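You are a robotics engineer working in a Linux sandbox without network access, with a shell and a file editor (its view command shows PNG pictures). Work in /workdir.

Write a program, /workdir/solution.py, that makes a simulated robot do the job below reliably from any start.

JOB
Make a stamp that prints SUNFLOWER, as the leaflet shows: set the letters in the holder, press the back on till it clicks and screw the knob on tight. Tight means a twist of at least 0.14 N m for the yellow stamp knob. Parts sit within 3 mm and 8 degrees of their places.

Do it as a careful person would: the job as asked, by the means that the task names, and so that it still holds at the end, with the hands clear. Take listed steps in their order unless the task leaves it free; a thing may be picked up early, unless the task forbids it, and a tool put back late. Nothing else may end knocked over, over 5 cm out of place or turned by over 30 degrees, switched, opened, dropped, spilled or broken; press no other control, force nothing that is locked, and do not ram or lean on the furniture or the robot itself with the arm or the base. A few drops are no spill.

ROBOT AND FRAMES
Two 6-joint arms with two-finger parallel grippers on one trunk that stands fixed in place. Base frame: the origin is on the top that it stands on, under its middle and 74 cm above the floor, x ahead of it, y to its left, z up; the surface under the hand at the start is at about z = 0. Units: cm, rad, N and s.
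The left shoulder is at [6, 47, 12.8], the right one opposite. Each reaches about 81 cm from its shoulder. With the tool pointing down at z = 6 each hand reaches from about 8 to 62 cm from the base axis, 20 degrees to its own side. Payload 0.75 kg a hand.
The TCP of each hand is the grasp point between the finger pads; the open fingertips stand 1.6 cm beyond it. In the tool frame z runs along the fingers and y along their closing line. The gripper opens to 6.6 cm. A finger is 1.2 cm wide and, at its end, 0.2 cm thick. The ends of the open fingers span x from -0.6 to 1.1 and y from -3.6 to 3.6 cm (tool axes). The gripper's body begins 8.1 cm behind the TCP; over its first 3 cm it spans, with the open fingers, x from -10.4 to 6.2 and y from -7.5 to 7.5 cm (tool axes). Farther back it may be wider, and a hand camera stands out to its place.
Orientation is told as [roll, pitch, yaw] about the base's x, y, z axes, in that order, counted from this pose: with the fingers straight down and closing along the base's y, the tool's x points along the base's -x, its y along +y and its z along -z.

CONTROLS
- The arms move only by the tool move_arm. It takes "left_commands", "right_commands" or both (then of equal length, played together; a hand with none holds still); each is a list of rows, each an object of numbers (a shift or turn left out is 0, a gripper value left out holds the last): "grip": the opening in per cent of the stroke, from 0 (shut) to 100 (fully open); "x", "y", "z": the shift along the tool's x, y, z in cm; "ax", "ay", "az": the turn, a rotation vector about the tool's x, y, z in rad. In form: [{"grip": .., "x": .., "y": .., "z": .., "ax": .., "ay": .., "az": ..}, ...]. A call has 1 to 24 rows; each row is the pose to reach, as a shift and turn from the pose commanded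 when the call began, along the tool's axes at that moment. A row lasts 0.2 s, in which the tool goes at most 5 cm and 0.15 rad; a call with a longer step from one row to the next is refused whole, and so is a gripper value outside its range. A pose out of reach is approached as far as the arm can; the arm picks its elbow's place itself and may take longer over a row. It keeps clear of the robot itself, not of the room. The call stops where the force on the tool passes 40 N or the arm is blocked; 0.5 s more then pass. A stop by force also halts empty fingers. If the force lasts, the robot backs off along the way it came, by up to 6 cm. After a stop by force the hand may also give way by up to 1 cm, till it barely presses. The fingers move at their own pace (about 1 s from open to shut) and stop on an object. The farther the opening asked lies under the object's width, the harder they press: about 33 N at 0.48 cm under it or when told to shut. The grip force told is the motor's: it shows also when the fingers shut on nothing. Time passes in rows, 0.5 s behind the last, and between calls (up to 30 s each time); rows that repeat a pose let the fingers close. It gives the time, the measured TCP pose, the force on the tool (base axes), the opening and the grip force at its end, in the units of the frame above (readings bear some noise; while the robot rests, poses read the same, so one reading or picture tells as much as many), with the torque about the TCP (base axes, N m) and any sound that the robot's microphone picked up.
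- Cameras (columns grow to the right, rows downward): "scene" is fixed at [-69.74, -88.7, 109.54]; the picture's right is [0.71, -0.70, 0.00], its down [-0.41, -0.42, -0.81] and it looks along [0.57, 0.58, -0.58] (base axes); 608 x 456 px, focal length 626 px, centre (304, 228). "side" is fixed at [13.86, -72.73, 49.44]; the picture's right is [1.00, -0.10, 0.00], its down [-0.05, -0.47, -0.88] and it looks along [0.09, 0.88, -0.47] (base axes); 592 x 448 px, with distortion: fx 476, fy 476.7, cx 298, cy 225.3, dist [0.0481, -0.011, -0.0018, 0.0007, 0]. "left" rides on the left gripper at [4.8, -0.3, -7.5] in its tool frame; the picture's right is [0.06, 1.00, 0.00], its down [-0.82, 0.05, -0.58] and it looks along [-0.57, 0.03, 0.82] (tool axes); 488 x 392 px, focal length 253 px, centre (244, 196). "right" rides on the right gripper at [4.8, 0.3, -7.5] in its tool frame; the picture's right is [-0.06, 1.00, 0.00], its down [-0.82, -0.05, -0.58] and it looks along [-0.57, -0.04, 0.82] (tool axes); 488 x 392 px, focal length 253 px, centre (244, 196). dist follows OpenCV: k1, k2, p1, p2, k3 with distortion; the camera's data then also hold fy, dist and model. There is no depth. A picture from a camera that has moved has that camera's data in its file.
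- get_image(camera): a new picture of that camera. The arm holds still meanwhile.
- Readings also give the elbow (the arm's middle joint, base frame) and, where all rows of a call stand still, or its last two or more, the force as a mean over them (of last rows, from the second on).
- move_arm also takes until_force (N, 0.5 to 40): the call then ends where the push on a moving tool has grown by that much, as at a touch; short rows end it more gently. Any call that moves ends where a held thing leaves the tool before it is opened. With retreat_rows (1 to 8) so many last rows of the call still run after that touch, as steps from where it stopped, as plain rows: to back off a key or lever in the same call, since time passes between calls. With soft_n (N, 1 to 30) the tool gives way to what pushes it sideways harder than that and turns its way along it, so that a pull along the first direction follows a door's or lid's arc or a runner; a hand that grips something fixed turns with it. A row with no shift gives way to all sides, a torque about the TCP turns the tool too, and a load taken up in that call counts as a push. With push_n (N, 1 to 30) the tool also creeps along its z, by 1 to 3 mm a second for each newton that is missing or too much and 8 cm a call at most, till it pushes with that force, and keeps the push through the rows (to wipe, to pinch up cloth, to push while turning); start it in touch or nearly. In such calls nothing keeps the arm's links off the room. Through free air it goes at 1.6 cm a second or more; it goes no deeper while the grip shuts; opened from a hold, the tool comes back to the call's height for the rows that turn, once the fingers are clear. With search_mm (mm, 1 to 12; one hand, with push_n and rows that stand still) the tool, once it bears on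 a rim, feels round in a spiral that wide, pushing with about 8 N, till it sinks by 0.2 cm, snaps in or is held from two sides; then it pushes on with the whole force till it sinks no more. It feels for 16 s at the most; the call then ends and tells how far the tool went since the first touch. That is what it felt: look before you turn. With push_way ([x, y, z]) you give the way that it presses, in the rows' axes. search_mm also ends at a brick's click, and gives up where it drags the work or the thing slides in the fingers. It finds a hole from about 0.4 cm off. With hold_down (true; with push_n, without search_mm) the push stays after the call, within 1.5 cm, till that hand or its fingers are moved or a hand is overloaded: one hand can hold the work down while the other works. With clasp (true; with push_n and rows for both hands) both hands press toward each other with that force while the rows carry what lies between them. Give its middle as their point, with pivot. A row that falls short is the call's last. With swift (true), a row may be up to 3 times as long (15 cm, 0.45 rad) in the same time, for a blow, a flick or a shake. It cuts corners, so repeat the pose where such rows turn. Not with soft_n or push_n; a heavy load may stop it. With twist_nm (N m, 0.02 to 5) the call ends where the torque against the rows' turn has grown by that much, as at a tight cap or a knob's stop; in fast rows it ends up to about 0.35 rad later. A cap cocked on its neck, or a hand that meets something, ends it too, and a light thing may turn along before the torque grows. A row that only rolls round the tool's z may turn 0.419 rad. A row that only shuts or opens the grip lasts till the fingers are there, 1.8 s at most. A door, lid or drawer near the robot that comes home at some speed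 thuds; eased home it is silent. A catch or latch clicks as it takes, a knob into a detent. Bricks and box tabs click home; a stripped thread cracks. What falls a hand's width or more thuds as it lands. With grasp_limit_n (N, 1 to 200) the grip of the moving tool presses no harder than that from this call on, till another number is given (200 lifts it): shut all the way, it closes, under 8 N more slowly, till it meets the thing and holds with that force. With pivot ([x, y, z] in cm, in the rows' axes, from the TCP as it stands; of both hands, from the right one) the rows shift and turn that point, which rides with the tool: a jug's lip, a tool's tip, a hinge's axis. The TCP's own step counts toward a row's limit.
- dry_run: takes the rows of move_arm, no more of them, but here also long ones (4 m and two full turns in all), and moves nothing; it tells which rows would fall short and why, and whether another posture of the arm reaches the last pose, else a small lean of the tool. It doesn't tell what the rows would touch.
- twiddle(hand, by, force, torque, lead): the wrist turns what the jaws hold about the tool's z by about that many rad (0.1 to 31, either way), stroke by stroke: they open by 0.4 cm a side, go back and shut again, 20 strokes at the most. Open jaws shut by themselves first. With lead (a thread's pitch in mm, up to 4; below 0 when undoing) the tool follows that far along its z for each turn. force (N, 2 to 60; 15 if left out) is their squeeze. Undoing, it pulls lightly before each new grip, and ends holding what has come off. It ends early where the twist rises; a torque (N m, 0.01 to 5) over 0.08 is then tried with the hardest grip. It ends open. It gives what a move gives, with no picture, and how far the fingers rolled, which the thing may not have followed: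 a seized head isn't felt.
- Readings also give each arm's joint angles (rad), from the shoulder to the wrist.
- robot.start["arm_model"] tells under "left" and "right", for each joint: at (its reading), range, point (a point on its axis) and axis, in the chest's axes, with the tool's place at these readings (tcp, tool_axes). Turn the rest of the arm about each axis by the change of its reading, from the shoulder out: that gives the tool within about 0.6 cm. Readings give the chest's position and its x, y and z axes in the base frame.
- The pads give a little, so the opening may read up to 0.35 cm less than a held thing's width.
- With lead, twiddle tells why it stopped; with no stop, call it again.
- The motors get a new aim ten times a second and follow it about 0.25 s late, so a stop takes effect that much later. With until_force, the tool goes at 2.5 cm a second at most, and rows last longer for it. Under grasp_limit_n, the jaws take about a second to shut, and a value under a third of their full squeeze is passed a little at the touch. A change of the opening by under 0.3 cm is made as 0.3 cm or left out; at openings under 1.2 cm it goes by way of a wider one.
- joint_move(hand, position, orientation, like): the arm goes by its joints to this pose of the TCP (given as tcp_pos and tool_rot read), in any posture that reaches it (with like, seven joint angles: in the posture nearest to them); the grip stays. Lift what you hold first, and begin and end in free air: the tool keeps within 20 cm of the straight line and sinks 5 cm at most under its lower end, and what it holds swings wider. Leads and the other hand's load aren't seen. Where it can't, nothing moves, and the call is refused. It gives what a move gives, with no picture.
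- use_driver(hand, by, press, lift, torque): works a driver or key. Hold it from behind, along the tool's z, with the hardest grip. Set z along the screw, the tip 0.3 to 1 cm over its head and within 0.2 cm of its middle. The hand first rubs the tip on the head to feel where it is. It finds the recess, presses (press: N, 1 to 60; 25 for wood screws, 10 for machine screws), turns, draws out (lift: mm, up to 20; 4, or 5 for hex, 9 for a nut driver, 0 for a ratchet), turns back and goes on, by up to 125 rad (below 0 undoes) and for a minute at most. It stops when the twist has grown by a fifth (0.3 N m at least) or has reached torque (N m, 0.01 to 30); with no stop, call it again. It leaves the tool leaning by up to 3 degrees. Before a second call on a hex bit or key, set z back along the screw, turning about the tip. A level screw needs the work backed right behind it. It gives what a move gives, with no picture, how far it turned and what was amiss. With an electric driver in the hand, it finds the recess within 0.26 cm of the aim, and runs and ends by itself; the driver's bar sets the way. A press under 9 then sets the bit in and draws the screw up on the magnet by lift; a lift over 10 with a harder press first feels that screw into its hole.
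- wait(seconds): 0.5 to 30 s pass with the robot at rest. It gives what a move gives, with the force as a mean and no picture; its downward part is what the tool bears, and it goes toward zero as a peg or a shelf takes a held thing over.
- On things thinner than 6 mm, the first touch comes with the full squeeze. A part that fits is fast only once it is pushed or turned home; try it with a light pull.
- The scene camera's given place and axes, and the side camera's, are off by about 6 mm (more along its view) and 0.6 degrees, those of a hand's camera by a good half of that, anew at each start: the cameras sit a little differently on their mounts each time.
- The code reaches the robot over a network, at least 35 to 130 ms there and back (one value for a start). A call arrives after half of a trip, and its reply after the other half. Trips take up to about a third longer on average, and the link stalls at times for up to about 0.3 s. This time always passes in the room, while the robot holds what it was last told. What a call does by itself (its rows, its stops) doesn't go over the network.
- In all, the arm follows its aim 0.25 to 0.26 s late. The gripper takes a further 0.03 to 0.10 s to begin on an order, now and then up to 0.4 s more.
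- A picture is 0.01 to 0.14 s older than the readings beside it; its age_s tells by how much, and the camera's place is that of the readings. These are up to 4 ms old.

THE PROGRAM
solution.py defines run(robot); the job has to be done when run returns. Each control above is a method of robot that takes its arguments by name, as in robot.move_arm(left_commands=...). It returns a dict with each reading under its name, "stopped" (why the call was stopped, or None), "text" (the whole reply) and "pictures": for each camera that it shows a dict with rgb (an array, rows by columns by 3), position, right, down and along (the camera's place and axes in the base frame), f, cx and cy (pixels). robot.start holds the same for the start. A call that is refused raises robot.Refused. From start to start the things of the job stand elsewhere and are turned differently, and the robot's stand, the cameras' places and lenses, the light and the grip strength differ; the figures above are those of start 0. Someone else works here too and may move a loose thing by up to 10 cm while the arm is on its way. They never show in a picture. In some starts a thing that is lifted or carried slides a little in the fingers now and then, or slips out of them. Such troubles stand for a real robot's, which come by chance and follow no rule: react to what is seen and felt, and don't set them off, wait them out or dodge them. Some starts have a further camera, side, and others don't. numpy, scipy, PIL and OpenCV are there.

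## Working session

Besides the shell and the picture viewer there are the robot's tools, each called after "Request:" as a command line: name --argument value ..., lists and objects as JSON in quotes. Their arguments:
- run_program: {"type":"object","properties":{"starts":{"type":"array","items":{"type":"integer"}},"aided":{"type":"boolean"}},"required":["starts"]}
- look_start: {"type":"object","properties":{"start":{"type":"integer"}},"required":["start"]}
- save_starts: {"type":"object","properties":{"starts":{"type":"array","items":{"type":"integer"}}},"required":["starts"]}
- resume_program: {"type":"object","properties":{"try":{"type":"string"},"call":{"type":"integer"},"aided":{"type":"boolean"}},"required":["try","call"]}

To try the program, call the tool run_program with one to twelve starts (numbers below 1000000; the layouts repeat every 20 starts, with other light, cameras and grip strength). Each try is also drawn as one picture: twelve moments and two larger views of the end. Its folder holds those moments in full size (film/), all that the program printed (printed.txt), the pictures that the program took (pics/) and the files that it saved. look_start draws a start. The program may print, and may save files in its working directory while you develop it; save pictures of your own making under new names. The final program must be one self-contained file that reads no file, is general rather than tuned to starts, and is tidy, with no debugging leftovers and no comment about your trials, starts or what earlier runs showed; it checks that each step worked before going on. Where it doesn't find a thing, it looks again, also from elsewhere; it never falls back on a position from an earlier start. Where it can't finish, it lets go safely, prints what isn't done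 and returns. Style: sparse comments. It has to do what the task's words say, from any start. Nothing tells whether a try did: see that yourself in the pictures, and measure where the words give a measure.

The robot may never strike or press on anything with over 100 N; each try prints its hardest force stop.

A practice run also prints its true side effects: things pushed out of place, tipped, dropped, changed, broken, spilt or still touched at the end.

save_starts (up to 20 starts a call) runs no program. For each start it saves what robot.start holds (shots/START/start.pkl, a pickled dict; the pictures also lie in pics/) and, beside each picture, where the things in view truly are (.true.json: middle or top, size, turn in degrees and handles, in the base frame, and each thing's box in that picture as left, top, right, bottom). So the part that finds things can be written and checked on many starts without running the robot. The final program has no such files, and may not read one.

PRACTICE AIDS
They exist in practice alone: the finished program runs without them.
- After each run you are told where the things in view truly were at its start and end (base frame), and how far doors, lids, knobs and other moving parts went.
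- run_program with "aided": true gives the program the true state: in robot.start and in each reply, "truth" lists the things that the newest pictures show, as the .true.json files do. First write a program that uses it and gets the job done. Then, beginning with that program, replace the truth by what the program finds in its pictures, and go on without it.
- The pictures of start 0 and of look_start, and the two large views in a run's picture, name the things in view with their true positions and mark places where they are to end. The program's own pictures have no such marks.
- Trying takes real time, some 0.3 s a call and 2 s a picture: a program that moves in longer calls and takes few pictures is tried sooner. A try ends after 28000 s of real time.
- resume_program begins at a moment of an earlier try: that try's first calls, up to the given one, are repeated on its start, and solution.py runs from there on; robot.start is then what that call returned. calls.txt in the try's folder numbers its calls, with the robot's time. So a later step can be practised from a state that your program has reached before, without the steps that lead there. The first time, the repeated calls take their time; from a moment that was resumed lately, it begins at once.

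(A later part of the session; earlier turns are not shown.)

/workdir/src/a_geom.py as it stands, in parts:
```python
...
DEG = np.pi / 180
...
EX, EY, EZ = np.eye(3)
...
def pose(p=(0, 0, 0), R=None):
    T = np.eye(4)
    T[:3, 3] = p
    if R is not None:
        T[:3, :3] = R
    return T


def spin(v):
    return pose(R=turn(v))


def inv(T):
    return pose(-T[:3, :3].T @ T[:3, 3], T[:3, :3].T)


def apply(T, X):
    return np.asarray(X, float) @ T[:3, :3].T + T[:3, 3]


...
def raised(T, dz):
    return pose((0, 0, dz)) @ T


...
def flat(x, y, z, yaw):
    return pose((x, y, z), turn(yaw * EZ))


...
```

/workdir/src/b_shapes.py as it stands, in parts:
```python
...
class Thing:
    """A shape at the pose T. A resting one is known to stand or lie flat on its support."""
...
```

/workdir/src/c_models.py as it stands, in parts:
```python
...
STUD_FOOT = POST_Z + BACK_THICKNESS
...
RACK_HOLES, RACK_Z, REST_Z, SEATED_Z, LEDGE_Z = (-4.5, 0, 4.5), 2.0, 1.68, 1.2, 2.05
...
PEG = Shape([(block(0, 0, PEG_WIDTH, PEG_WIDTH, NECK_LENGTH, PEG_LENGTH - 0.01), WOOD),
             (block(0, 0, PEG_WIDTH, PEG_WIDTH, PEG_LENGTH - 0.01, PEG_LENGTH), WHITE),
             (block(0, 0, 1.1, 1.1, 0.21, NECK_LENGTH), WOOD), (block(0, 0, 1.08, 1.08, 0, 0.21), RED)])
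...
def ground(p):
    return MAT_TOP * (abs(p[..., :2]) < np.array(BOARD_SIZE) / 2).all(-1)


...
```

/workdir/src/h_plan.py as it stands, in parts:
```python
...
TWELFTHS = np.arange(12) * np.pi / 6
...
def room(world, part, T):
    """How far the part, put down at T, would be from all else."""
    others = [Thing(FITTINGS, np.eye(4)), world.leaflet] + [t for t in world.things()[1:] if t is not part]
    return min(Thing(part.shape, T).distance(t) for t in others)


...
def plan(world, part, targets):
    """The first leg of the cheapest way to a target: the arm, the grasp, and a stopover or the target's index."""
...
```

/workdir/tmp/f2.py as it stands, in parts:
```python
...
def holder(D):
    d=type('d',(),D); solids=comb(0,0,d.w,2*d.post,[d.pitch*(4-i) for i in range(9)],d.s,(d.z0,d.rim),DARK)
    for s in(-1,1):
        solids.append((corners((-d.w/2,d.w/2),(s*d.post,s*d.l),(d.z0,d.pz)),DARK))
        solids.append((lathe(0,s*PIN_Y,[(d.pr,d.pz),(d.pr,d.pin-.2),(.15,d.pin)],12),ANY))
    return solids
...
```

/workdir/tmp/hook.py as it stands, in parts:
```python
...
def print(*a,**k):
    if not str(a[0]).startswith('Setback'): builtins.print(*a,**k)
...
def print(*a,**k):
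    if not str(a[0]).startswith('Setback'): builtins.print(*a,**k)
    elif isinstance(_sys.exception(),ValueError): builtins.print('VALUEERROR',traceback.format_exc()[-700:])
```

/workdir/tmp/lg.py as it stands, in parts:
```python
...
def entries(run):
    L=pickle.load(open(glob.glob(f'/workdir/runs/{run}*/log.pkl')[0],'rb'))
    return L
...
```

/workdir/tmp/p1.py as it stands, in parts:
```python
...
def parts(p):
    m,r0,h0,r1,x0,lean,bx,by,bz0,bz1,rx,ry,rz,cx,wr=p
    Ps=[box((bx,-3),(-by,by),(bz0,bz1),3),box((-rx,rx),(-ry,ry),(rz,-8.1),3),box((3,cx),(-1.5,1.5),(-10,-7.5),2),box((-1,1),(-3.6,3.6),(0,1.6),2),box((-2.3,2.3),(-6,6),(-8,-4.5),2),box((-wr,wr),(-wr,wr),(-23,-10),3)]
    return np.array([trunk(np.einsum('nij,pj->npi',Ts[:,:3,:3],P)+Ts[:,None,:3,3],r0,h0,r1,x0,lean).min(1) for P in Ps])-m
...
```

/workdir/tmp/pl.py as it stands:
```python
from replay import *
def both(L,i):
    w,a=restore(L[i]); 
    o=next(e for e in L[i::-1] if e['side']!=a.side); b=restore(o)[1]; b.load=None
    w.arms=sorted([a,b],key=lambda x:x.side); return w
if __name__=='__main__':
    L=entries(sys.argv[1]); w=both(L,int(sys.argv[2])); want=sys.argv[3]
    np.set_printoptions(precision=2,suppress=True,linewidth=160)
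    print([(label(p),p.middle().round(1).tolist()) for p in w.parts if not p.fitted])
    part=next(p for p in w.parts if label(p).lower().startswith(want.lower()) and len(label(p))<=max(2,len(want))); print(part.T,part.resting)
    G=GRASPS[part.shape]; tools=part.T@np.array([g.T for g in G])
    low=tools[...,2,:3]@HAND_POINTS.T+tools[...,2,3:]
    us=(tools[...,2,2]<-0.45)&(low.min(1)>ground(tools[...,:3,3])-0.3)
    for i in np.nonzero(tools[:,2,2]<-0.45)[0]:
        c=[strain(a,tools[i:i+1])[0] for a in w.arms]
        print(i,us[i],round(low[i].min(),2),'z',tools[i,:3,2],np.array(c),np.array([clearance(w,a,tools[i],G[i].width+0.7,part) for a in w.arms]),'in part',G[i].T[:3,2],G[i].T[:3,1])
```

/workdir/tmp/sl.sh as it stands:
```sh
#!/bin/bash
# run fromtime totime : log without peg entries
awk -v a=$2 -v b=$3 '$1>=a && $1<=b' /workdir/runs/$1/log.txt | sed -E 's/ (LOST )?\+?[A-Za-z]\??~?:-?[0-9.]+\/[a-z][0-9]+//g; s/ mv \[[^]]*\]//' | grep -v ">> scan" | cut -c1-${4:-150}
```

```bash
cd /workdir; bash tmp/sl.sh 032_start314 830 921; python tmp/pl.py 032_start306 155 knob | head -40
```

```text
 830.0 c468 DROP knob [-0.56, 4.51, 9.13]
 830.0 c468 SETBACK DROP knob ['swing', 'follow', 'order', 'order']
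 835.7 c474 look 136 l 0.8s 0.88/597 h31 
 835.7 c474 >> screw_knob
 839.4 c476 look 137 l 1.1s 0.88/721 h102
 843.9 c478 look 138 l 0.8s 0.92/845 h196 
 848.6 c480 look 139 l 0.3s 0.89/451 h0
 858.7 c484 look 140 r 0.4s 0.93/658 h0
 866.8 c487 look 141 l 1.2s 0.87/695 h121 +knob:0.00/12
 866.8 c487 >> inspect knob
 871.5 c489 look 142 l 0.7s 0.86/467 h0 knob:0.51/12
 871.5 c489 >> start_knob
 871.5 c489 PLAN knob [8.86, 6.25, 2.46] up0.00 right pitch -44.86 cost 0.0 ('stop', [8.0, 1.7, 0.9], np.float64(1.0)) 1.9s
 884.7 c493 look 143 r 0.3s 0.83/405 h0 knob:0.70/12
 887.9 c495 look 144 r 0.5s 0.70/237 h0 knob:0.85/13
 892.6 c499 look 145 r 0.3s 0.85/402 h0 knob*:0.78/12
 892.6 c499    picked 2.95 [-0.8, -0.0, -0.7, -0.5, -16.9, 2.7]
 892.6 c499 >> put_down
 899.1 c502 look 146 r 0.8s 0.90/541 h68 knob*:0.97/13
 902.6 c504 look 147 r 0.2s 0.87/354 h0 knob*:0.90/14
 909.1 c508 look 148 r 0.4s 0.87/536 h50 knob:0.49/2
 909.1 c508 PLAN knob [8.01, 1.69, 2.64] up1.00 left pitch 0.0 cost 0.0 final 0.0s
 920.4 c512 look 149 l 0.4s 0.87/363 h0 +knob:0.00/1 LOST knob:0.29/2
 920.4 c512 SETBACK it is not where it was seen ['fetch', 'g', 'pick', 'recheck']
 920.4 c512 >> screw_knob
 920.4 c512 >> start_knob
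 920.4 c512 >> inspect knob
[('Y', [-3.0, -21.5, 3.2]), ('D', [-10.0, 26.1, 3.2]), ('A', [-3.0, 21.5, 3.2]), ('knob', [9.6, 0.1, 2.6])]
[[ 0.6   0.8   0.    9.6 ]
 [ 0.8  -0.6   0.    0.08]
 [ 0.    0.   -1.    4.39]
 [ 0.    0.    0.    1.  ]] True
0 False 0.42 z [ 0.42  0.57 -0.71] [inf inf] [-0.97 -0.97] in part [0.71 0.   0.71] [0. 1. 0.]
1 True 0.78 z [ 0.42  0.57 -0.71] [inf inf] [-0.61 -0.61] in part [0.71 0.   0.71] [0. 1. 0.]
2 False -3.15 z [ 0.52  0.69 -0.5 ] [inf 8.1] [-0.96 -0.96] in part [0.87 0.   0.5 ] [0. 1. 0.]
3 False -2.9 z [ 0.52  0.69 -0.5 ] [ inf 8.09] [-1.08 -1.08] in part [0.87 0.   0.5 ] [0. 1. 0.]
34 False 0.27 z [-0.52 -0.69 -0.5 ] [inf inf] [-3.5 -3.5] in part [-0.87  0.    0.5 ] [0. 1. 0.]
35 False 0.53 z [-0.52 -0.69 -0.5 ] [inf inf] [-3.61 -3.61] in part [-0.87  0.    0.5 ] [0. 1. 0.]
36 True 0.65 z [-0.42 -0.57 -0.71] [inf inf] [-1. -1.] in part [-0.71  0.    0.71] [0. 1. 0.]
37 True 1.01 z [-0.42 -0.57 -0.71] [inf inf] [-1.01 -1.01] in part [-0.71  0.    0.71] [0. 1. 0.]
38 False 0.42 z [ 0.65  0.28 -0.71] [ inf 4.65] [-1.17 -1.17] in part [0.61 0.35 0.71] [-0.5   0.87  0.  ]
39 True 0.78 z [ 0.65  0.28 -0.71] [ inf 4.61] [-1.12 -1.12] in part [0.61 0.35 0.71] [-0.5   0.87  0.  ]
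40 False -3.15 z [ 0.8   0.34 -0.5 ] [ inf 5.52] [-0.96 -0.96] in part [0.75 0.43 0.5 ] [-0.5   0.87  0.  ]
41 False -2.9 z [ 0.8   0.34 -0.5 ] [ inf 5.52] [-1.37 -1.37] in part [0.75 0.43 0.5 ] [-0.5   0.87  0.  ]
72 False 0.28 z [-0.79 -0.34 -0.5 ] [inf inf] [-6.95 -6.95] in part [-0.75 -0.43  0.5 ] [-0.5   0.87  0.  ]
73 False 0.53 z [-0.79 -0.34 -0.5 ] [inf inf] [-7.14 -7.14] in part [-0.75 -0.43  0.5 ] [-0.5   0.87  0.  ]
74 True 0.65 z [-0.65 -0.28 -0.71] [inf inf] [-3.38 -3.38] in part [-0.61 -0.35  0.71] [-0.5   0.87  0.  ]
75 True 1.01 z [-0.65 -0.28 -0.71] [inf inf] [-3.48 -3.48] in part [-0.61 -0.35  0.71] [-0.5   0.87  0.  ]
76 False 0.42 z [ 0.7  -0.08 -0.71] [4.9 3.5] [-1.18 -1.18] in part [0.35 0.61 0.71] [-0.87  0.5   0.  ]
77 True 0.78 z [ 0.7  -0.08 -0.71] [4.71 3.5 ] [-1.18 -1.18] in part [0.35 0.61 0.71] [-0.87  0.5   0.  ]
78 False -3.15 z [ 0.86 -0.1  -0.5 ] [6.73 5.55] [-1.14 -1.14] in part [0.43 0.75 0.5 ] [-0.87  0.5   0.  ]
79 False -2.9 z [ 0.86 -0.1  -0.5 ] [6.57 5.55] [-1.64 -1.64] in part [0.43 0.75 0.5 ] [-0.87  0.5   0.  ]
110 False 0.28 z [-0.86  0.1  -0.5 ] [inf inf] [-7.09 -7.09] in part [-0.43 -0.75  0.5 ] [-0.87  0.5   0.  ]
111 False 0.53 z [-0.86  0.1  -0.5 ] [inf inf] [-6.92 -6.92] in part [-0.43 -0.75  0.5 ] [-0.87  0.5   0.  ]
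112 True 0.65 z [-0.7   0.08 -0.71] [inf inf] [-3.82 -3.82] in part [-0.35 -0.61  0.71] [-0.87  0.5   0.  ]
113 True 1.01 z [-0.7   0.08 -0.71] [inf inf] [-3.95 -3.95] in part [-0.35 -0.61  0.71] [-0.87  0.5   0.  ]
114 False 0.43 z [ 0.57 -0.42 -0.71] [3.65 3.59] [-0.96 -0.96] in part [0.   0.71 0.71] [-1.  0.  0.]
115 True 0.78 z [ 0.57 -0.42 -0.71] [3.67 3.55] [-1.1 -1.1] in part [0.   0.71 0.71] [-1.  0.  0.]
116 False -3.14 z [ 0.7  -0.52 -0.5 ] [7.1  6.76] [-0.96 -0.96] in part [0.   0.87 0.5 ] [-1.  0.  0.]
117 False -2.89 z [ 0.7  -0.52 -0.5 ] [7.05 6.75] [-1.08 -1.08] in part [0.   0.87 0.5 ] [-1.  0.  0.]
148 False 0.27 z [-0.69  0.52 -0.5 ] [inf inf] [-6.7 -6.7] in part [-0.   -0.87  0.5 ] [-1.  0.  0.]
149 False 0.52 z [-0.69  0.52 -0.5 ] [inf inf] [-6.33 -6.33] in part [-0.   -0.87  0.5 ] [-1.  0.  0.]
150 True 0.65 z [-0.57  0.42 -0.71] [inf inf] [-1.99 -1.99] in part [-0.   -0.71  0.71] [-1.  0.  0.]
151 True 1.0 z [-0.57  0.42 -0.71] [inf inf] [-2.07 -2.07] in part [-0.   -0.71  0.71] [-1.  0.  0.]
152 False 0.43 z [ 0.28 -0.65 -0.71] [4.33  inf] [-0.96 -0.96] in part [-0.35  0.61  0.71] [-0.87 -0.5   0.  ]
153 True 0.78 z [ 0.28 -0.65 -0.71] [4.36  inf] [-0.61 -0.61] in part [-0.35  0.61  0.71] [-0.87 -0.5   0.  ]
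154 False -3.14 z [ 0.34 -0.79 -0.5 ] [8.02  inf] [-2.03 -2.03] in part [-0.43  0.75  0.5 ] [-0.87 -0.5   0.  ]Exception ignored on flushing sys.stdout:
BrokenPipeError: [Errno 32] Broken pipe
```

```bash
cd /workdir; python tmp/lg.py 032_start314 1.3 3 141 142 143 144 145 146 147 148 149; cat src/f_find.py
```

```text
# ---------------------------------------------------------- finding things

def find_board(pictures):
    """The board's pose in the base frame: the rectangle that holds most mat and least table."""
    x, y = np.meshgrid(np.arange(-20, 90, 0.5), np.arange(-80, 80, 0.5))
    votes = np.zeros(x.shape, np.float32)
    for name, picture in pictures.items():
        view = View(picture)
        uv, depth = view.project(np.dstack([x, y, np.full_like(x, MAT_TOP)]))
        vote = sample(view.suits[..., MAT] - view.suits[..., WOOD], uv) * (view.inside(uv) & (depth > 1))
        votes += vote * (0.3 if name in ('left', 'right') else 1)
    best = (-np.inf, None)
    for yaw in np.arange(-20, 21, 2) * DEG:
        M = cv2.getRotationMatrix2D((110, 160), yaw / DEG, 1)
        score = cv2.blur(cv2.warpAffine(votes, M, votes.shape[::-1]), [int(2 * s) + 1 for s in BOARD_SIZE])
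        _, top, _, at = cv2.minMaxLoc(score)
        u, v = cv2.invertAffineTransform(M) @ (*at, 1)
        best = max(best, (top * (1 - 0.3 * abs(yaw)), (u / 2 - 20, v / 2 - 80, 0, yaw)))
    return flat(*best[1])


def draw_glyph(strokes):
    image = np.zeros((200, 200), np.uint8)
    cv2.polylines(image, [np.int32(np.array(s) * [40, -40] + 100) for s in strokes], False, 255, 16)
    return cv2.resize(image, (50, 50), interpolation=cv2.INTER_AREA) / 255


INK = np.array([draw_glyph(strokes) for strokes in GLYPHS.values()])
# Each printed face: its middle, right and up in the peg's frame, and half the letter's height.
PRINTS = (((0, 0, PEG_LENGTH), -EY, EX, 0.325),
          ((-PEG_WIDTH / 2, 0, 3.3), -EY, EZ, 0.41), ((PEG_WIDTH / 2, 0, 3.3), EY, EZ, 0.41))


def read_peg(view, peg, scene):
    """Weighs each letter and quarter turn by the label and the side print."""
    spots = corners(np.linspace(-1.75, 1.75, 15), np.linspace(-1.6, 1.6, 13), [0])[:, :2]
    things = [peg] + [t for t in scene if t is not peg] + view.hand()
    for quarter, (middle, right, up, size) in itertools.product(range(4), PRINTS):
        face = peg.T @ spin(quarter * np.pi / 2 * EZ) @ pose(middle, np.c_[right, up, np.cross(right, up)])
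        eye = apply(inv(face), view.T[:3, 3])
        pixels = (view.f / norm(eye)) ** 2 * eye[2] / norm(eye)
        if eye[2] < 0.3 * norm(eye) or pixels < 25:
            continue
        inner = spots[abs(spots[:, 0]) * size < 0.6]
        uv, depth = view.project(apply(face, np.c_[inner * size, 0 * inner[:, 0]]))
        seen, which, _, _ = view.cast(uv, things)
        clear = view.inside(uv) & (which == 0) & (abs(seen - depth) < 0.1)
        if clear.mean() < 0.7:
            continue
        rays = view.rays(uv[clear, None] + 1.1 * corners((-1, 0, 1), (-1, 0, 1), [0])[:, :2]) @ face[:3, :3]
        at = (eye - rays * eye[2] / rays[..., 2:])[..., :2] / size
        column, row = np.clip(at * [10, -10] + 25, 0, 49).astype(int).transpose(2, 0, 1)
        drawn = np.log(1 - 0.93 * INK[:, row, column].mean(2)) / GAMMA
        trend = np.linalg.qr(np.c_[inner[clear], np.ones(clear.sum())])[0]
        shade = sample(view.colour, uv[clear]).mean(1)
        shade, drawn = shade - trend @ (trend.T @ shade), drawn - drawn @ trend @ trend.T
        depth = np.clip(drawn @ shade / (drawn ** 2).sum(1), 0.6, 1.6)
        left = ((shade - depth[:, None] * drawn) ** 2).mean(1)
        peg.ink[:, quarter] += min(pixels / 10, 12) * np.log(((shade ** 2).mean() + 0.002) / (left + 0.002))


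def orient_peg(peg):
    """Turns the peg's frame to the quarter that its print suits best."""
    letter, quarter = np.unravel_index((peg.ink + (1, 0, 0, 0)).argmax(), peg.ink.shape)
    quarter %= 2 if list(GLYPHS)[letter] in HALF_TURN_ALIKE else 4
    R = spin(quarter * np.pi / 2 * EZ)
    peg.T, peg.ink, peg.doubt = peg.T @ R, np.roll(peg.ink, -quarter, 1), adjoint(R).T @ peg.doubt @ adjoint(R)


SIDES = unit(np.array([(np.cos(GOLDEN_ANGLE * i), np.sin(GOLDEN_ANGLE * i), z / np.sqrt(1 - z * z))
                       for i, z in enumerate(np.linspace(-0.993, 0.993, 140))]))


@functools.cache
def probes(shape):
    """For each side that the shape may be seen from: points on its edges and faces, with weights."""
    thing, rng, rows = Thing(shape, np.eye(4)), np.random.default_rng(0), []
    view = View({'rgb': np.zeros((4, 4, 3)), 'position': 0 * EZ, 'right': EX, 'down': EY, 'along': EZ,
                 'f': 700, 'cx': 200, 'cy': 200})
    view.size = np.array([400, 400])
    for side in SIDES:
        right = unit(np.cross(side, EZ))
        view.T = pose(shape.middle + 40 * side, np.c_[right, np.cross(-side, right), -side])
        edges = visible_edges(view, thing, [], 2.0)
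        chosen = np.linspace(0, len(edges.points) - 1, 40).astype(int)
        uv = rng.uniform(-1, 1, (1500, 2)) * shape.radius * 18 + 200
        depth, which, stuff, _ = view.cast(uv, [thing])
        count = np.bincount(stuff[which == 0], minlength=ANY + 1) * (np.arange(ANY + 1) != ANY)
        chance = np.cumsum(((which == 0) / np.sqrt(np.maximum(count, 1))[stuff])[np.argsort(stuff)])
        faces = np.argsort(stuff)[np.searchsorted(chance, (np.arange(20) + 0.5) / 20 * chance[-1])]
        rows.append((np.r_[edges.points[chosen], view.T[:3, 3] + view.rays(uv[faces]) * depth[faces, None]],
                     edges.across[chosen] @ view.T[:3, :2].T, stuff[faces], len(edges.points)))
    points, across, stuff, length = map(np.array, zip(*rows))
    return points, across, stuff, np.sqrt(length / length.max())


@functools.lru_cache(1)
def contours(view):
    """Per pixel: the structure tensor of the colours, and whether the fingers leave it free."""
    gx, gy = (cv2.Sobel(view.colour, cv2.CV_32F, *d) / 8 for d in ((1, 0), (0, 1)))
    tensor = cv2.GaussianBlur(np.dstack([(gx * gx).mean(2), (gx * gy).mean(2), (gy * gy).mean(2)]), (0, 0), 0.9)
    free = np.zeros(tensor.shape[:2], np.float32)
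    free[2:-2, 2:-2] = 1
    for finger in view.hand():
        for vertices, _ in finger.shape.solids:
            uv = view.project(apply(finger.T, vertices))[0]
            cv2.fillConvexPoly(free, cv2.convexHull(np.int32(uv.clip(-9999, 9999))), 0)
    return np.dstack([tensor, cv2.erode(free, np.ones((3, 3)))])


def rate(view, shape, poses):
    """How well the picture shows the shape at each of the poses."""
    points, across, stuff, weight = probes(shape)
    D = inv(view.T) @ poses
    R = D[:, :3, :3]
    side = ((-np.einsum('nji,nj->ni', R, D[:, :3, 3]) - shape.middle) @ SIDES.T).argmax(1)
    c = points[side] @ R.transpose(0, 2, 1) + D[:, None, :3, 3]
    rays = c[..., :2] / np.maximum(c[..., 2:], 0.1)
    uv = (rays * view.f + view.centre).clip(-9, 999)
    xx, xy, yy, free = sample(contours(view), uv).transpose(2, 0, 1)
    n = unit((across[side] @ R.transpose(0, 2, 1))[..., :2])
    over = (xx[:, :40] * n[..., 0] ** 2 + 2 * xy[:, :40] * n[..., 0] * n[..., 1] + yy[:, :40] * n[..., 1] ** 2).clip(0)
    strength = (np.sqrt(over) - np.sqrt(((xx + yy)[:, :40] - over).clip(0))).clip(0)
    suit = np.take_along_axis(view.suit(uv[:, 40:]), stuff[side][..., None], 2)[..., 0]
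    return (np.c_[strength / (strength + 0.025) - 0.25, suit - 0.65] * free).sum(1) * weight[side]


def hunt(view, shape, poses, shake, rounds):
    """The best pose that comes of rating the given ones and shaking the best of them."""
    for scale in rounds:
        best = poses[np.argsort(-rate(view, shape, poses))[:25]]
        poses = np.r_[best, shake(np.repeat(best, 24, 0), scale)]
    return poses[rate(view, shape, poses).argmax()]


def on_relief(points):
    return (points[..., :2] + (40, 55)) * 10


def relief(things):
    """A map of the heights of the things' tops."""
    heights = np.zeros((1100, 700), np.float32)
    for v in sorted((apply(t.T, v) for t in things for v, _ in t.shape.solids), key=lambda v: v[:, 2].max()):
        cv2.fillConvexPoly(heights, cv2.convexHull(np.int32(on_relief(v).round())), v[:, 2].max())
    return heights


def placed(poses, points):
    """One point for each of the poses, or the same for all, taken to the board's frame."""
    return (poses[:, :3, :3] @ points[..., None])[..., 0] + poses[:, :3, 3]


def let_down(shape, poses, heights):
    """The poses sunk onto the relief. A back is pitched so that it is borne on both sides of its middle."""
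    def free():
        points = SKINS[shape] @ poses[:, :3, :3].transpose(0, 2, 1) + poses[:, None, :3, 3]
        return points[..., 2] - sample(heights, on_relief(points))

    if shape is BACK:
        middles, under = placed(poses, shape.middle), free()[:, :-1].reshape(len(poses), len(RIBS), -1).min(2)
        a, b = corners(np.nonzero(RIBS < 0)[0], np.nonzero(RIBS > 0)[0], [0])[:, :2].astype(int).T
        slopes = (under[:, a] - under[:, b]) / (RIBS[b] - RIBS[a])
        slope = slopes[np.arange(len(poses)), (under[:, a] + slopes * RIBS[a]).argmin(1)]
        poses = turns(unit(np.cross(poses[:, :3, 1], EZ)) * np.arctan(slope)[:, None]) @ poses
        poses[:, :3, 3] += middles - placed(poses, shape.middle)
    poses[:, 2, 3] -= free().min(1)
    return poses


def guess_pose(view, shape, uv, anchor, stance, heights, rng):
    """Hunts for the shape with the anchor (a middle and a spread) at the pixel, in a stance or in any (None)."""
    loose = stance is None or shape is BACK
    n, seats = 4000 if loose else 1200, SEATS[shape] if stance == 0 and not loose else np.zeros((0, 3))

    def lowest(poses):
        return (poses[:, 2, :3] @ shape.vertices.T).min(1) + poses[:, 2, 3]

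    def supported(poses):
        if loose:
            return let_down(shape, poses, heights)
        return poses[stands(placed(poses, shape.middle), lowest(poses), seats)]

    def shake(poses, scale):
        angles = rng.normal(size=(len(poses), 3)) * scale * 0.3
        moved = poses @ turns(angles / shape.levers) if stance is None else turns(angles * EZ / shape.radius) @ poses
        moved[:, :3, 3] += (placed(poses, shape.middle) - placed(moved, shape.middle)
                            + rng.normal(size=angles.shape) * (0.15, 0.15, 0) * scale)
        return supported(moved)

    poses = turns(rng.uniform(0, 2 * np.pi, (n, 1)) * EZ)
    if stance is not None:
        poses = poses @ spin(stance * EY)
    elif shape is BACK:
        poses = poses @ turns(rng.normal(size=(n, 1)) * rng.choice([0.2, 1.5], (n, 1)) * EY)
    else:
        rolls = rng.normal(size=(n, 1)) * rng.choice([0.03, 0.4], (n, 1))
        poses = poses @ turns(rng.uniform(0, 2.3, (n, 1)) * EY) @ turns(rolls * EZ)
    poses[:, 2, 3] = rng.choice([MAT_TOP, RIM_Z] if loose else sorted({0, MAT_TOP, *seats[:, 2]}), n) - lowest(poses)
    anchors = anchor[0] + rng.uniform(-1, 1, (n, 3)) * anchor[1]
    for _ in range(1 + loose):
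        held = placed(poses, anchors)
        poses[:, :3, 3] += view.at_height(uv, held[:, 2:]) - held
        poses = supported(poses)
    rounds = (1.5, 1, 1, 0.6, 0.6, 0.35) if loose else (1, 0.6, 0.35)
    return hunt(view, shape, poses, shake, rounds) if len(poses) else None


def blobs(view, mask, height, least, most):
    """Middles of the mask's patches whose area, seen at that height, lies between least and most."""
    _, _, stats, middles = cv2.connectedComponentsWithStats(np.uint8(mask & (contours(view)[..., 3] > 0)))
    far = view.project(view.at_height(middles[1:], height))[1]
    area = stats[1:, cv2.CC_STAT_AREA] * (far / view.f) ** 2
    return middles[1:][(area > least) & (area < most) & (stats[1:, cv2.CC_STAT_AREA] > 2)]


def seeds(view, expected, free, rng):
    """Pixels at which a part may show, each with the shape, an anchor on it and its stances.

    expected is the stuff that each pixel should show; free tells where no known part does.
    """
    red, green, blue = view.colour.transpose(2, 0, 1)
    brown = view.suits[..., BROWN] > 0.8
    white = morph((abs(red - blue) < 0.19) & (abs(red - green) < 0.11) & (green > 4.6), cv2.MORPH_CLOSE, 3)
    labels, depth = view.project(SEATS[PEG] + PEG_LENGTH * EZ)
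    whiteness = sample(cv2.blur(np.float32(white & free), (11, 11)), labels) * view.inside(labels) * (depth > 1)
    for uv in labels[whiteness > 0.65]:
        yield uv, PEG, ((0, 0, PEG_LENGTH), (0.1, 0.1, 0)), (0,)
    for least in (5.1, 0):
        for uv in blobs(view, morph(white & free & (green > least), cv2.MORPH_OPEN, 3), 5, 0.7, 5.5):
            yield uv, PEG, ((0, 0, PEG_LENGTH), (0.3, 0.3, 0)), (0, np.pi / 2, None)
    for uv in blobs(view, (green - blue > 0.75) & free, 3.5, 2, 20):
        yield uv, KNOB, ((0, 0, 2.6), (0.6, 0.6, 0.6)), (0, np.pi / 2, ON_ITS_STEM, np.pi, None)
    amid_brown = cv2.blur(np.float32(brown & (free | (expected == WHITE) | (expected == BROWN))), (25, 25))
    for uv in sorted(blobs(view, view.brass, 3, 0.08, 1.5), key=lambda uv: -sample(amid_brown, uv)):
        at = int(uv[1]), int(uv[0])
        if amid_brown[at] > 0.25 and (free[at] or expected[at] in (WHITE, BROWN)):
            yield uv, BACK, ((0, 0, 1.7), (0.15, 0.15, 0.25)), (0, None, np.pi / 2)
    rows, columns = np.nonzero(morph(brown & free & (expected != BROWN), cv2.MORPH_ERODE, 7))
    for i in rng.permutation(len(rows))[:25]:
        uv = np.array([columns[i], rows[i]], float)
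        yield uv, BACK, ((0, 0, 0.7), (1.1, 9.5, 0.4)), (0, None, np.pi / 2, ON_ITS_STUD)
    redness = red - green
    rubber = (redness > 0.2) & (redness > cv2.blur(redness, (13, 13)) + 0.11)
    for uv in blobs(view, rubber & free & ~morph(expected == BROWN, cv2.MORPH_DILATE, 5), 1.5, 0.04, 2):
        yield uv, PEG, ((0, 0, 0.1), (0.5, 0.5, 0.1)), (np.pi / 2, 0, np.pi, None)
    wood = (view.suits[..., WOOD] > 0.7) & ~brown & (green - blue < 0.75) & np.isin(expected, (MAT, DARK))
    for uv in blobs(view, morph(wood & free, cv2.MORPH_OPEN, 5), 3, 1.2, 12):
        yield uv, PEG, ((0, 0, 2.5), (0.5, 0.5, 1.3)), (np.pi / 2, 0, None)
    ink = cv2.medianBlur(np.uint8(green * 40), 15) / 40 > np.maximum(green + 0.3, 4.9)
    bare = free & morph(expected == WOOD, cv2.MORPH_ERODE, 7)
    for uv in blobs(view, morph(ink & bare, cv2.MORPH_CLOSE, 5), 1.5, 0.15, 0.9):
        yield uv, PEG, ((-0.4, 0, 3.5), (0.4, 0.75, 0.5)), (np.pi / 2, 0)
```

View /workdir/tmp/a.png

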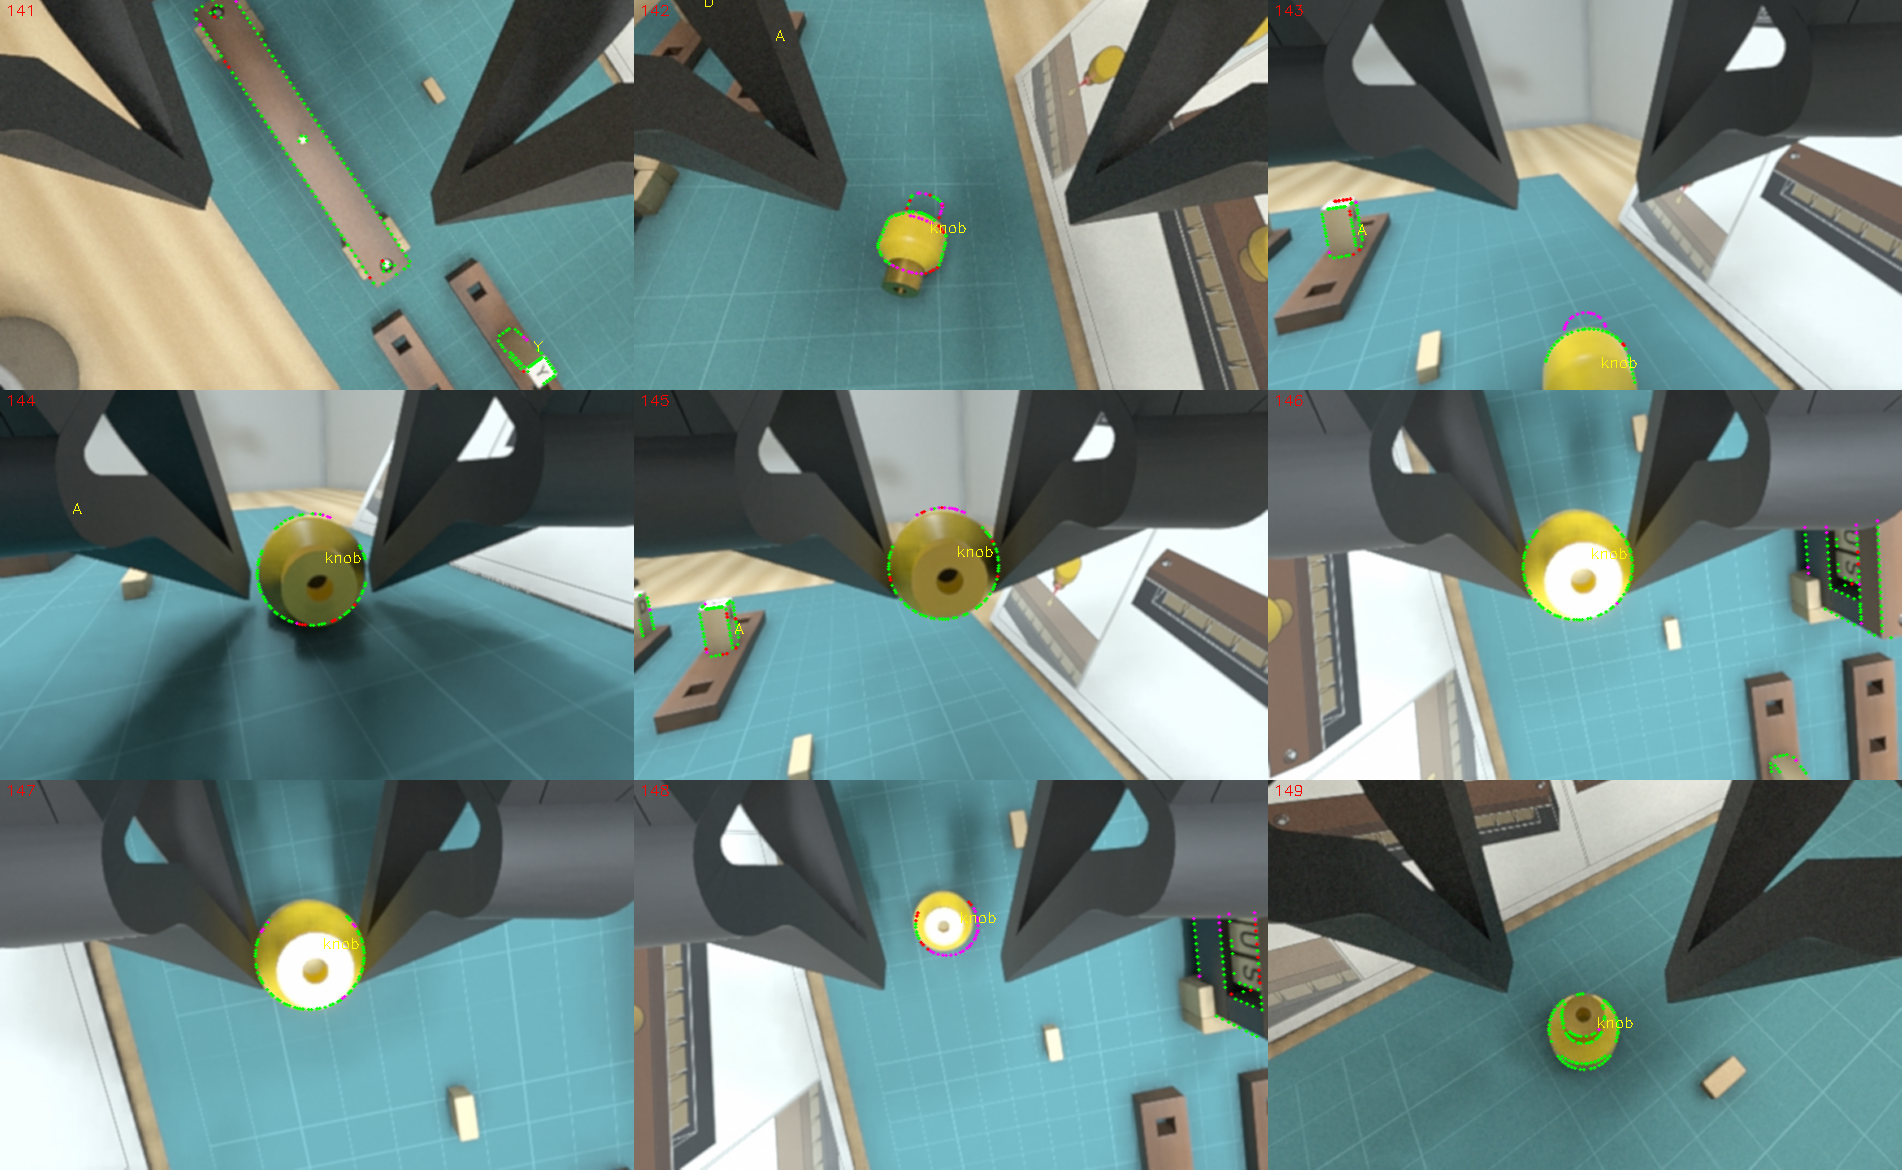

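```bash
cd /workdir; cat tmp/replay.py tmp/rc.py tmp/sub.py; cat src/b_shapes.py; cat src/a_geom.py | sed -n 1,135p
```

```text
from lg import *
class Lens: pass
def restore(e,L=None):
    parts,armv,holder,*hk=pickle.loads(e['state'])
    w=World.__new__(World); w.rng=np.random.default_rng(0)
    w.board,w.holder,w.leaflet=Thing(BOARD,np.eye(4)),Thing(SHAPES[hk[0]] if hk else HOLDER,holder),Thing(LEAFLET,np.eye(4))
    w.parts,w.hints,w.fallen=[],[],None; w.cells=corners(np.arange(-33,22,3),np.arange(-48,49,3),[2]); w.unseen=np.zeros(len(w.cells))
    a=Arm.__new__(Arm); vars(a).update(armv); a.load=None
    v=View(picture(e)); v.T=a.mount; v.fingers=fingers_at(inv(a.mount),STROKE); a.lens=v; a.window=np.ones(v.size[::-1],np.float32)
    for k,d,held in parts:
        p=Thing(SHAPES[k],None); vars(p).update(d); w.parts.append(p)
        if held: a.load=p
    w.arms=[a]; w.base=a.stand@inv(a.shoulder)
    return w,a
KIND={v:k for k,v in SHAPES.items()}
def label(p):
    if p.shape is not PEG: return KIND[p.shape]
    l=list(GLYPHS)[p.ink.max(1).argmax()]; return l if p.reads(l) else l.lower()+'?'
def err(e,p):
    if e['B'] is None: return 0
    return min(norm(np.array(t['centre'])-e['B']-p.middle()) for n,t in e['truth'].items() if KIND[p.shape] in n)
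SH={}
_refit=World.refit
def refit(s,v,p,*a):
    r=_refit(s,v,p,*a); SH[id(p)]=r[0]; return r
World.refit=refit
def replay(e):
    w,a=restore(e); old=list(w.parts); SH.clear(); v=w.look(a,picture(e)); return w,a,v,old
if __name__=='__main__':
    L=entries(sys.argv[1]); idx=[j for a in sys.argv[2:] for j in (range(*map(int,a.split('-'))) if '-' in a else [int(a)])]
    for i in [i for i in idx if i<len(L)]:
        e=L[i]; w,a,v,old=replay(e)
        print(i,' '.join(f"{'+' if p not in old else ''}{label(p)}{'' if p.resting else '~'}{'*' if p is a.load else ''}:{SH.get(id(p),0):.2f}/{10*err(e,p):.0f}" for p in w.parts if id(p) in SH or p not in old),*[f'LOST {label(p)}:{SH.get(id(p),0):.2f}' for p in old if p not in w.parts])
        for p in w.parts:
            if p not in old and err(e,p)>.5: print('    FALSE',p.middle(),p.T[:3,2],p.heights().min(),[round(p.distance(t),2) for t in w.things()[:2]])
# reconsider check: RUN [from to]
from replay import *
import replay as R
OUT=[]
_id=World.identify
def rec(self,view,peg):
    got=[]
    def idf(s,*a):
        r=_id(s,*a); got.append(r); return r
    World.identify=idf; _rec(self,view,peg); World.identify=_id
    if got:
        r=got[0]
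        if r is None: OUT.append(f'{label(peg)}-')
        else:
            d=np.diff(rate(view,PEG,np.array([peg.T,r.T])))[0]; c=r.T[:3,2]@peg.T[:3,2]
            OUT.append(f"{label(peg)}{'' if peg.resting else '~'}{'=' if c>.9 and norm(r.middle()-peg.middle())<.5 else 'x%.1f:'%c}{d:.0f}"+('' if peg in self.parts else f'SWAP{10*err(E,peg):.0f}>{10*err(E,r):.0f}'))
_rec=World.reconsider; World.reconsider=rec
World.discover=lambda s,v:None
for spec in sys.argv[1:]:
    run,*ab=spec.split(':'); L=entries(run); a,b=map(int,ab) if ab else (0,len(L)); line=[]
    for i in range(a,min(b,len(L))):
        E=L[i]; w,arm=restore(E)
        if not any(p.shape is PEG and p.T[2,2]<.9 and p is not arm.load and norm(p.middle()-E['T'][:3,3])<32 for p in w.parts): continue
        OUT.clear(); w.look(arm,picture(E))
        if OUT: line.append(f'{i}:'+','.join(OUT))
    print(spec,*line,flush=True)
def sub(f,a,b):
    f='/workdir/src/'+f if '/' not in f else f
    s=open(f).read(); assert s.count(a)==1,(f,a,s.count(a)); open(f,'w').write(s.replace(a,b))


# ------------------------------------------------------------------ shapes

MAT, WOOD, DARK, WHITE, YELLOW, RED, BROWN, ANY = range(8)


def corners(x, y, z):
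    return np.array(list(itertools.product(x, y, z)), float)


def block(cx, cy, sx, sy, z0, z1):
    return corners((cx - sx / 2, cx + sx / 2), (cy - sy / 2, cy + sy / 2), (z0, z1))


def lathe(cx, cy, profile, sides=16):
    a = np.arange(sides) * 2 * np.pi / sides
    return np.array([(cx + r * np.cos(t), cy + r * np.sin(t), z) for r, z in profile for t in a])


def spread(a, b, step):
    n = max(1, int(norm(b - a) / step))
    return a + (b - a) * ((np.arange(n) + 0.5) / n)[:, None]


class Shape:
    """Convex solids (vertices, stuff), with points strewn along their edges and printed lines."""

    def __init__(self, solids, lines=(), step=0.08):
        self.solids = solids
        self.stuff = np.array([stuff for _, stuff in solids])
        self.vertices = np.vstack([v for v, _ in solids])
        self.middle = (self.vertices.min(0) + self.vertices.max(0)) / 2
        self.radius = norm(self.vertices - self.middle, axis=1).max()
        self.levers = norm(np.cross((self.vertices - self.middle)[:, None], np.eye(3)), axis=2).max(0)
        self.centres = np.array([(v.min(0) + v.max(0)) / 2 for v, _ in solids])
        self.radii = np.array([norm(v - c, axis=1).max() for (v, _), c in zip(solids, self.centres)])
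        faces, edges = [], [(np.array(a, float), np.array(b, float), EZ, EZ, -1) for a, b in lines]
        for i, (v, _) in enumerate(solids):
            hull = ConvexHull(v)
            eq = hull.equations
            faces.append(eq[np.unique(eq.round(5) + 0.0, axis=0, return_index=True)[1]])
            for f, others in enumerate(hull.neighbors):
                for g in others:
                    if f < g and eq[f, :3] @ eq[g, :3] < 0.9999:
                        a, b = np.intersect1d(hull.simplices[f], hull.simplices[g])
                        edges.append((v[a], v[b], eq[f, :3], eq[g, :3], i))
        most = max(map(len, faces))
        self.planes = np.array([np.r_[f, np.repeat(f[:1], most - len(f), 0)] for f in faces])
        rows = []
        for a, b, n1, n2, owner in edges:
            p = spread(a, b, step if norm(b - a) < 100 else 200)
            to_end = np.minimum(norm(p - a, axis=1), norm(p - b, axis=1))
            if owner >= 0 and len(faces[owner]) > 12:
                to_end[:] = 9
            rows.append(np.c_[p, to_end, np.tile(np.r_[(b - a) / len(p), n1, n2, owner], (len(p), 1))])
        rows = np.vstack(rows)
        self.points, self.to_end, self.steps = rows[:, :3], rows[:, 3], rows[:, 4:7]
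        self.n1, self.n2, self.owner = rows[:, 7:10], rows[:, 10:13], rows[:, 13].astype(int)
        self.frame = np.r_[self.vertices, self.centres, self.points[::int(0.3 / step) + 1]]

    def cast(self, origin, rays):
        """First hits of rays: which rays, their depth, the solid and the face's normal."""
        c = self.centres - origin
        along = unit(rays) @ c.T
        ray, solid = np.nonzero((c * c).sum(1) - np.maximum(along, 0) ** 2 < self.radii ** 2)
        height = (self.planes[..., :3] @ origin + self.planes[..., 3])[solid]
        slope = np.einsum('npk,nk->np', self.planes[solid, :, :3], rays[ray])
        t = -height / np.where(slope == 0, 1e-12, slope)
        enter = np.where(slope < 0, t, -np.inf)
        face, depth = enter.argmax(1), enter.max(1)
        hit = np.nonzero((depth > 0) & (depth < np.where(slope >= 0, t, np.inf).min(1)))[0]
        hit = hit[np.argsort(depth[hit])]
        hit = hit[np.unique(ray[hit], return_index=True)[1]]
        return ray[hit], depth[hit], solid[hit], self.planes[solid[hit], face[hit], :3]

    def distance(self, points):
        """A lower bound of each point's distance from the shape, negative inside it."""
        out = norm(points[:, None] - self.centres, axis=2) - self.radii
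        i, s = np.nonzero(out < 3)
        inside = np.einsum('npk,nk->np', self.planes[s, :, :3], points[i]) + self.planes[s, :, 3]
        out[i, s] = np.maximum(out[i, s], inside.max(1))
        return out.min(1)


class Thing:
    """A shape at the pose T. A resting one is known to stand or lie flat on its support."""

    def __init__(self, shape, T, resting=True):
        self.shape, self.T, self.resting = shape, T, resting
        self.doubt = np.zeros((6, 6))
        self.ink = np.zeros((len(GLYPHS), 4))
        self.nearest, self.share, self.inspections, self.fitted = np.inf, 0, 0, False

    def middle(self):
        return apply(self.T, self.shape.middle)

    def heights(self):
        return apply(self.T, self.shape.vertices)[:, 2]

    def distance(self, other):
        """A lower bound of the distance from another thing, negative where they overlap."""
        apart = norm(self.middle() - other.middle()) - self.shape.radius - other.shape.radius
        if apart > 3:
            return apart
        D = inv(other.T) @ self.T
        return min(other.shape.distance(apply(D, self.shape.frame)).min(),
                   self.shape.distance(apply(inv(D), other.shape.vertices)).min())

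    def drift(self, shift):
        """Covariance of a nudge of about that size which leaves the thing on its support."""
        R = np.kron(np.eye(2), self.T[:3, :3])
        held = 0.03 if self.resting else 0.5
        root = R.T @ np.diag([1, 1, held, held, held, 1]) @ R * shift * np.r_[1, 1, 1, 0.5 / self.shape.levers]
        return root @ root.T

    def expect(self, T, slide=0):
        """Takes the thing to rest at T, give or take a slide along its z."""
        self.T, self.resting, self.doubt = T, True, np.diag(np.r_[slide * EZ, 0 * EZ] ** 2)

    def lead(self, letter):
        """By how much the peg's print suits this letter better than any other."""
        i = list(GLYPHS).index(letter)
        return self.ink[i].max() - np.delete(self.ink, i, 0).max()

    def reads(self, letter):
        """Whether the peg surely bears the letter, with its frame the right way round."""
        ink = self.ink[list(GLYPHS).index(letter)]
        others = ink[1::2] if letter in HALF_TURN_ALIKE else ink[1:]
        return self.lead(letter) > SURE and ink[0] - others.max() > SURE
"""Assembles the SUNFLOWER word stamp. Units: cm, rad, N, s."""
import contextlib
import functools
import itertools
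from collections import Counter, namedtuple

import cv2
import numpy as np
from numpy.linalg import norm
from scipy.spatial import ConvexHull
from scipy.spatial.transform import Rotation

DEG = np.pi / 180
GOLDEN_ANGLE = np.pi * (3 - np.sqrt(5))
EX, EY, EZ = np.eye(3)


# ---------------------------------------------------------------- geometry

def turn(v):
    return cv2.Rodrigues(np.asarray(v, float))[0]


def rotvec(R):
    return Rotation.from_matrix(R).as_rotvec()


def pose(p=(0, 0, 0), R=None):
    T = np.eye(4)
    T[:3, 3] = p
    if R is not None:
        T[:3, :3] = R
    return T


def spin(v):
    return pose(R=turn(v))


def inv(T):
    return pose(-T[:3, :3].T @ T[:3, 3], T[:3, :3].T)


def apply(T, X):
    return np.asarray(X, float) @ T[:3, :3].T + T[:3, 3]


def nudge(T, d):
    """T shifted and turned by the six numbers d, along its own axes."""
    return T @ pose(d[:3], turn(d[3:]))


def turns(vectors):
    T = np.tile(np.eye(4), (len(vectors), 1, 1))
    T[:, :3, :3] = Rotation.from_rotvec(vectors).as_matrix()
    return T


def nudges(d):
    T = turns(d[:, 3:])
    T[:, :3, 3] = d[:, :3]
    return T


def adjoint(T):
    """Takes nudges along the axes of T to the frame in which T is given."""
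    R = T[:3, :3]
    return np.block([[R, np.cross(T[:3, 3], R.T).T], [0 * R, R]])


def gap(A, B):
    """The six numbers that nudge A into B."""
    D = inv(A) @ B
    return np.r_[D[:3, 3], rotvec(D[:3, :3])]


def raised(T, dz):
    return pose((0, 0, dz)) @ T


def unit(v):
    return v / np.maximum(norm(v, axis=-1, keepdims=True), 1e-12)


def wrap(a):
    return (a + np.pi) % (2 * np.pi) - np.pi


def flat(x, y, z, yaw):
    return pose((x, y, z), turn(yaw * EZ))


DOWN = np.diag([-1.0, 1.0, -1.0])


def tool_at(p, yaw, tilt=0):
    return pose(p, turn(yaw * EZ) @ DOWN @ turn(tilt * EY))


# -------------------------------------------------------------- kinematics

UPPER_ARM = np.array([5.955, 0.0, 30.0])
FOREARM, HAND = 30.0, 19.98
JOINT_AXES = (EZ, EY, EY, EZ, EY, EZ)
JOINT_LINKS = (0 * EZ, UPPER_ARM, FOREARM * EZ, 0 * EZ, 0 * EZ, HAND * EZ)
JOINT_RANGES = {side: np.array([waist, (-1.81, 1.22), (0.4, 3.1), (-3.05, 3.05), (0.15, 2.0), (-3.05, 3.05)]).T
                for side, waist in (('left', (-1.34, 1.05)), ('right', (-1.05, 1.34)))}


def chain(q):
    """Joint points, joint axes and tool pose, from the shoulder."""
    p, R, points, axes = np.zeros(3), np.eye(3), [], []
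    for angle, axis, link in zip(q, JOINT_AXES, JOINT_LINKS):
        points.append(p)
        axes.append(R @ axis)
        R = R @ turn(angle * axis)
        p = p + R @ link
    return np.array(points), np.array(axes), pose(p, R)


def forward(q):
    return chain(q)[2]


def inverse(T):
    """Joint angles for many tool poses given from the shoulder; the elbow is straight where they are too far."""
    w = T[:, :3, 3] - HAND * T[:, :3, 2]
    upper, bend = norm(UPPER_ARM), np.arctan2(UPPER_ARM[0], UPPER_ARM[2])
    elbow = np.arccos(np.clip(((w * w).sum(1) - upper ** 2 - FOREARM ** 2) / (2 * upper * FOREARM), -1, 1))
    waist = np.arctan2(w[:, 1], w[:, 0])
    lift = (np.arctan2(norm(w[:, :2], axis=1), w[:, 2])
            - np.arctan2(FOREARM * np.sin(elbow), upper + FOREARM * np.cos(elbow)))
    W = turns(np.outer(-lift - elbow, EY)) @ turns(np.outer(-waist, EZ)) @ T
    return np.c_[waist, lift - bend, elbow + bend, np.arctan2(W[:, 1, 2], W[:, 0, 2]),
                 np.arccos(np.clip(W[:, 2, 2], -1, 1)), np.arctan2(W[:, 2, 1], -W[:, 2, 0])]
```

```bash
cd /workdir; cat > tmp/cov.py <<'E'
# planner coverage: RUN idx kind n seed
from pl import *
import time
L=entries(sys.argv[1]); w=both(L,int(sys.argv[2])); kind=sys.argv[3]; n=int(sys.argv[4]); rng=np.random.default_rng(int(sys.argv[5]))
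shape=SHAPES[kind]; w.parts=[p for p in w.parts if p.shape is not shape or shape is PEG]
for a in w.arms: a.load=None
print('base',inv(w.base)[:3,3].round(1))
T0={'knob':[flat(0,0,STUD_FOOT,y) for y in TWELFTHS],'peg':[flat(0,0,SEATED_Z,0)]}[kind]
st=[float(x) for x in sys.argv[6:]] or [0,68,90,180]
for s in st:
    bad=[];tot=0;t=time.time();legs=[]
    while tot<n:
        xy=rng.uniform((-18,-25),(15,25)); T=spin(rng.uniform(0,7)*EZ)@spin(s*DEG*EY)@spin(rng.integers(4)*np.pi/2*EZ)
        T=pose(np.r_[xy,0]-np.r_[apply(T,shape.middle)[:2],0])@T
        v=apply(T,shape.vertices); T=raised(T,(ground(v)-v[:,2]).max())
        p=Thing(shape,T)
        if room(w,p,T)<0.0: continue
        tot+=1; w.parts.append(p)
        r=plan(w,p,[w.holder.T@x for x in T0])
        if not r: bad.append((*xy.round(0).astype(int).tolist(),round(float(room(w,p,T)),1)))
        w.parts.remove(p)
    print(s,f'{len(bad)}/{n} {(time.time()-t)/n:.1f}s',sorted(bad),flush=True)
E
(python tmp/cov.py 032_start306 155 knob 20 1 0 180 > tmp/c1.txt &  python tmp/cov.py 032_start306 155 knob 20 1 68 90 > tmp/c2.txt; wait); cat tmp/c1.txt tmp/c2.txt
```

```text
base [36.5 -7.   0. ]
0.0 0/20 0.8s []
180.0 12/20 9.4s [(-16, 23, 2.5), (-12, -5, 1.7), (-12, 9, 0.6), (-9, 13, 0.5), (2, 18, 2.0), (3, -6, 0.9), (7, -24, 3.0), (7, 1, 3.0), (8, 15, 3.4), (11, 7, 4.9), (14, 6, 1.8), (15, -12, 1.1)]
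base [36.5 -7.   0. ]
68.0 0/20 2.1s []
90.0 0/20 2.5s []
```

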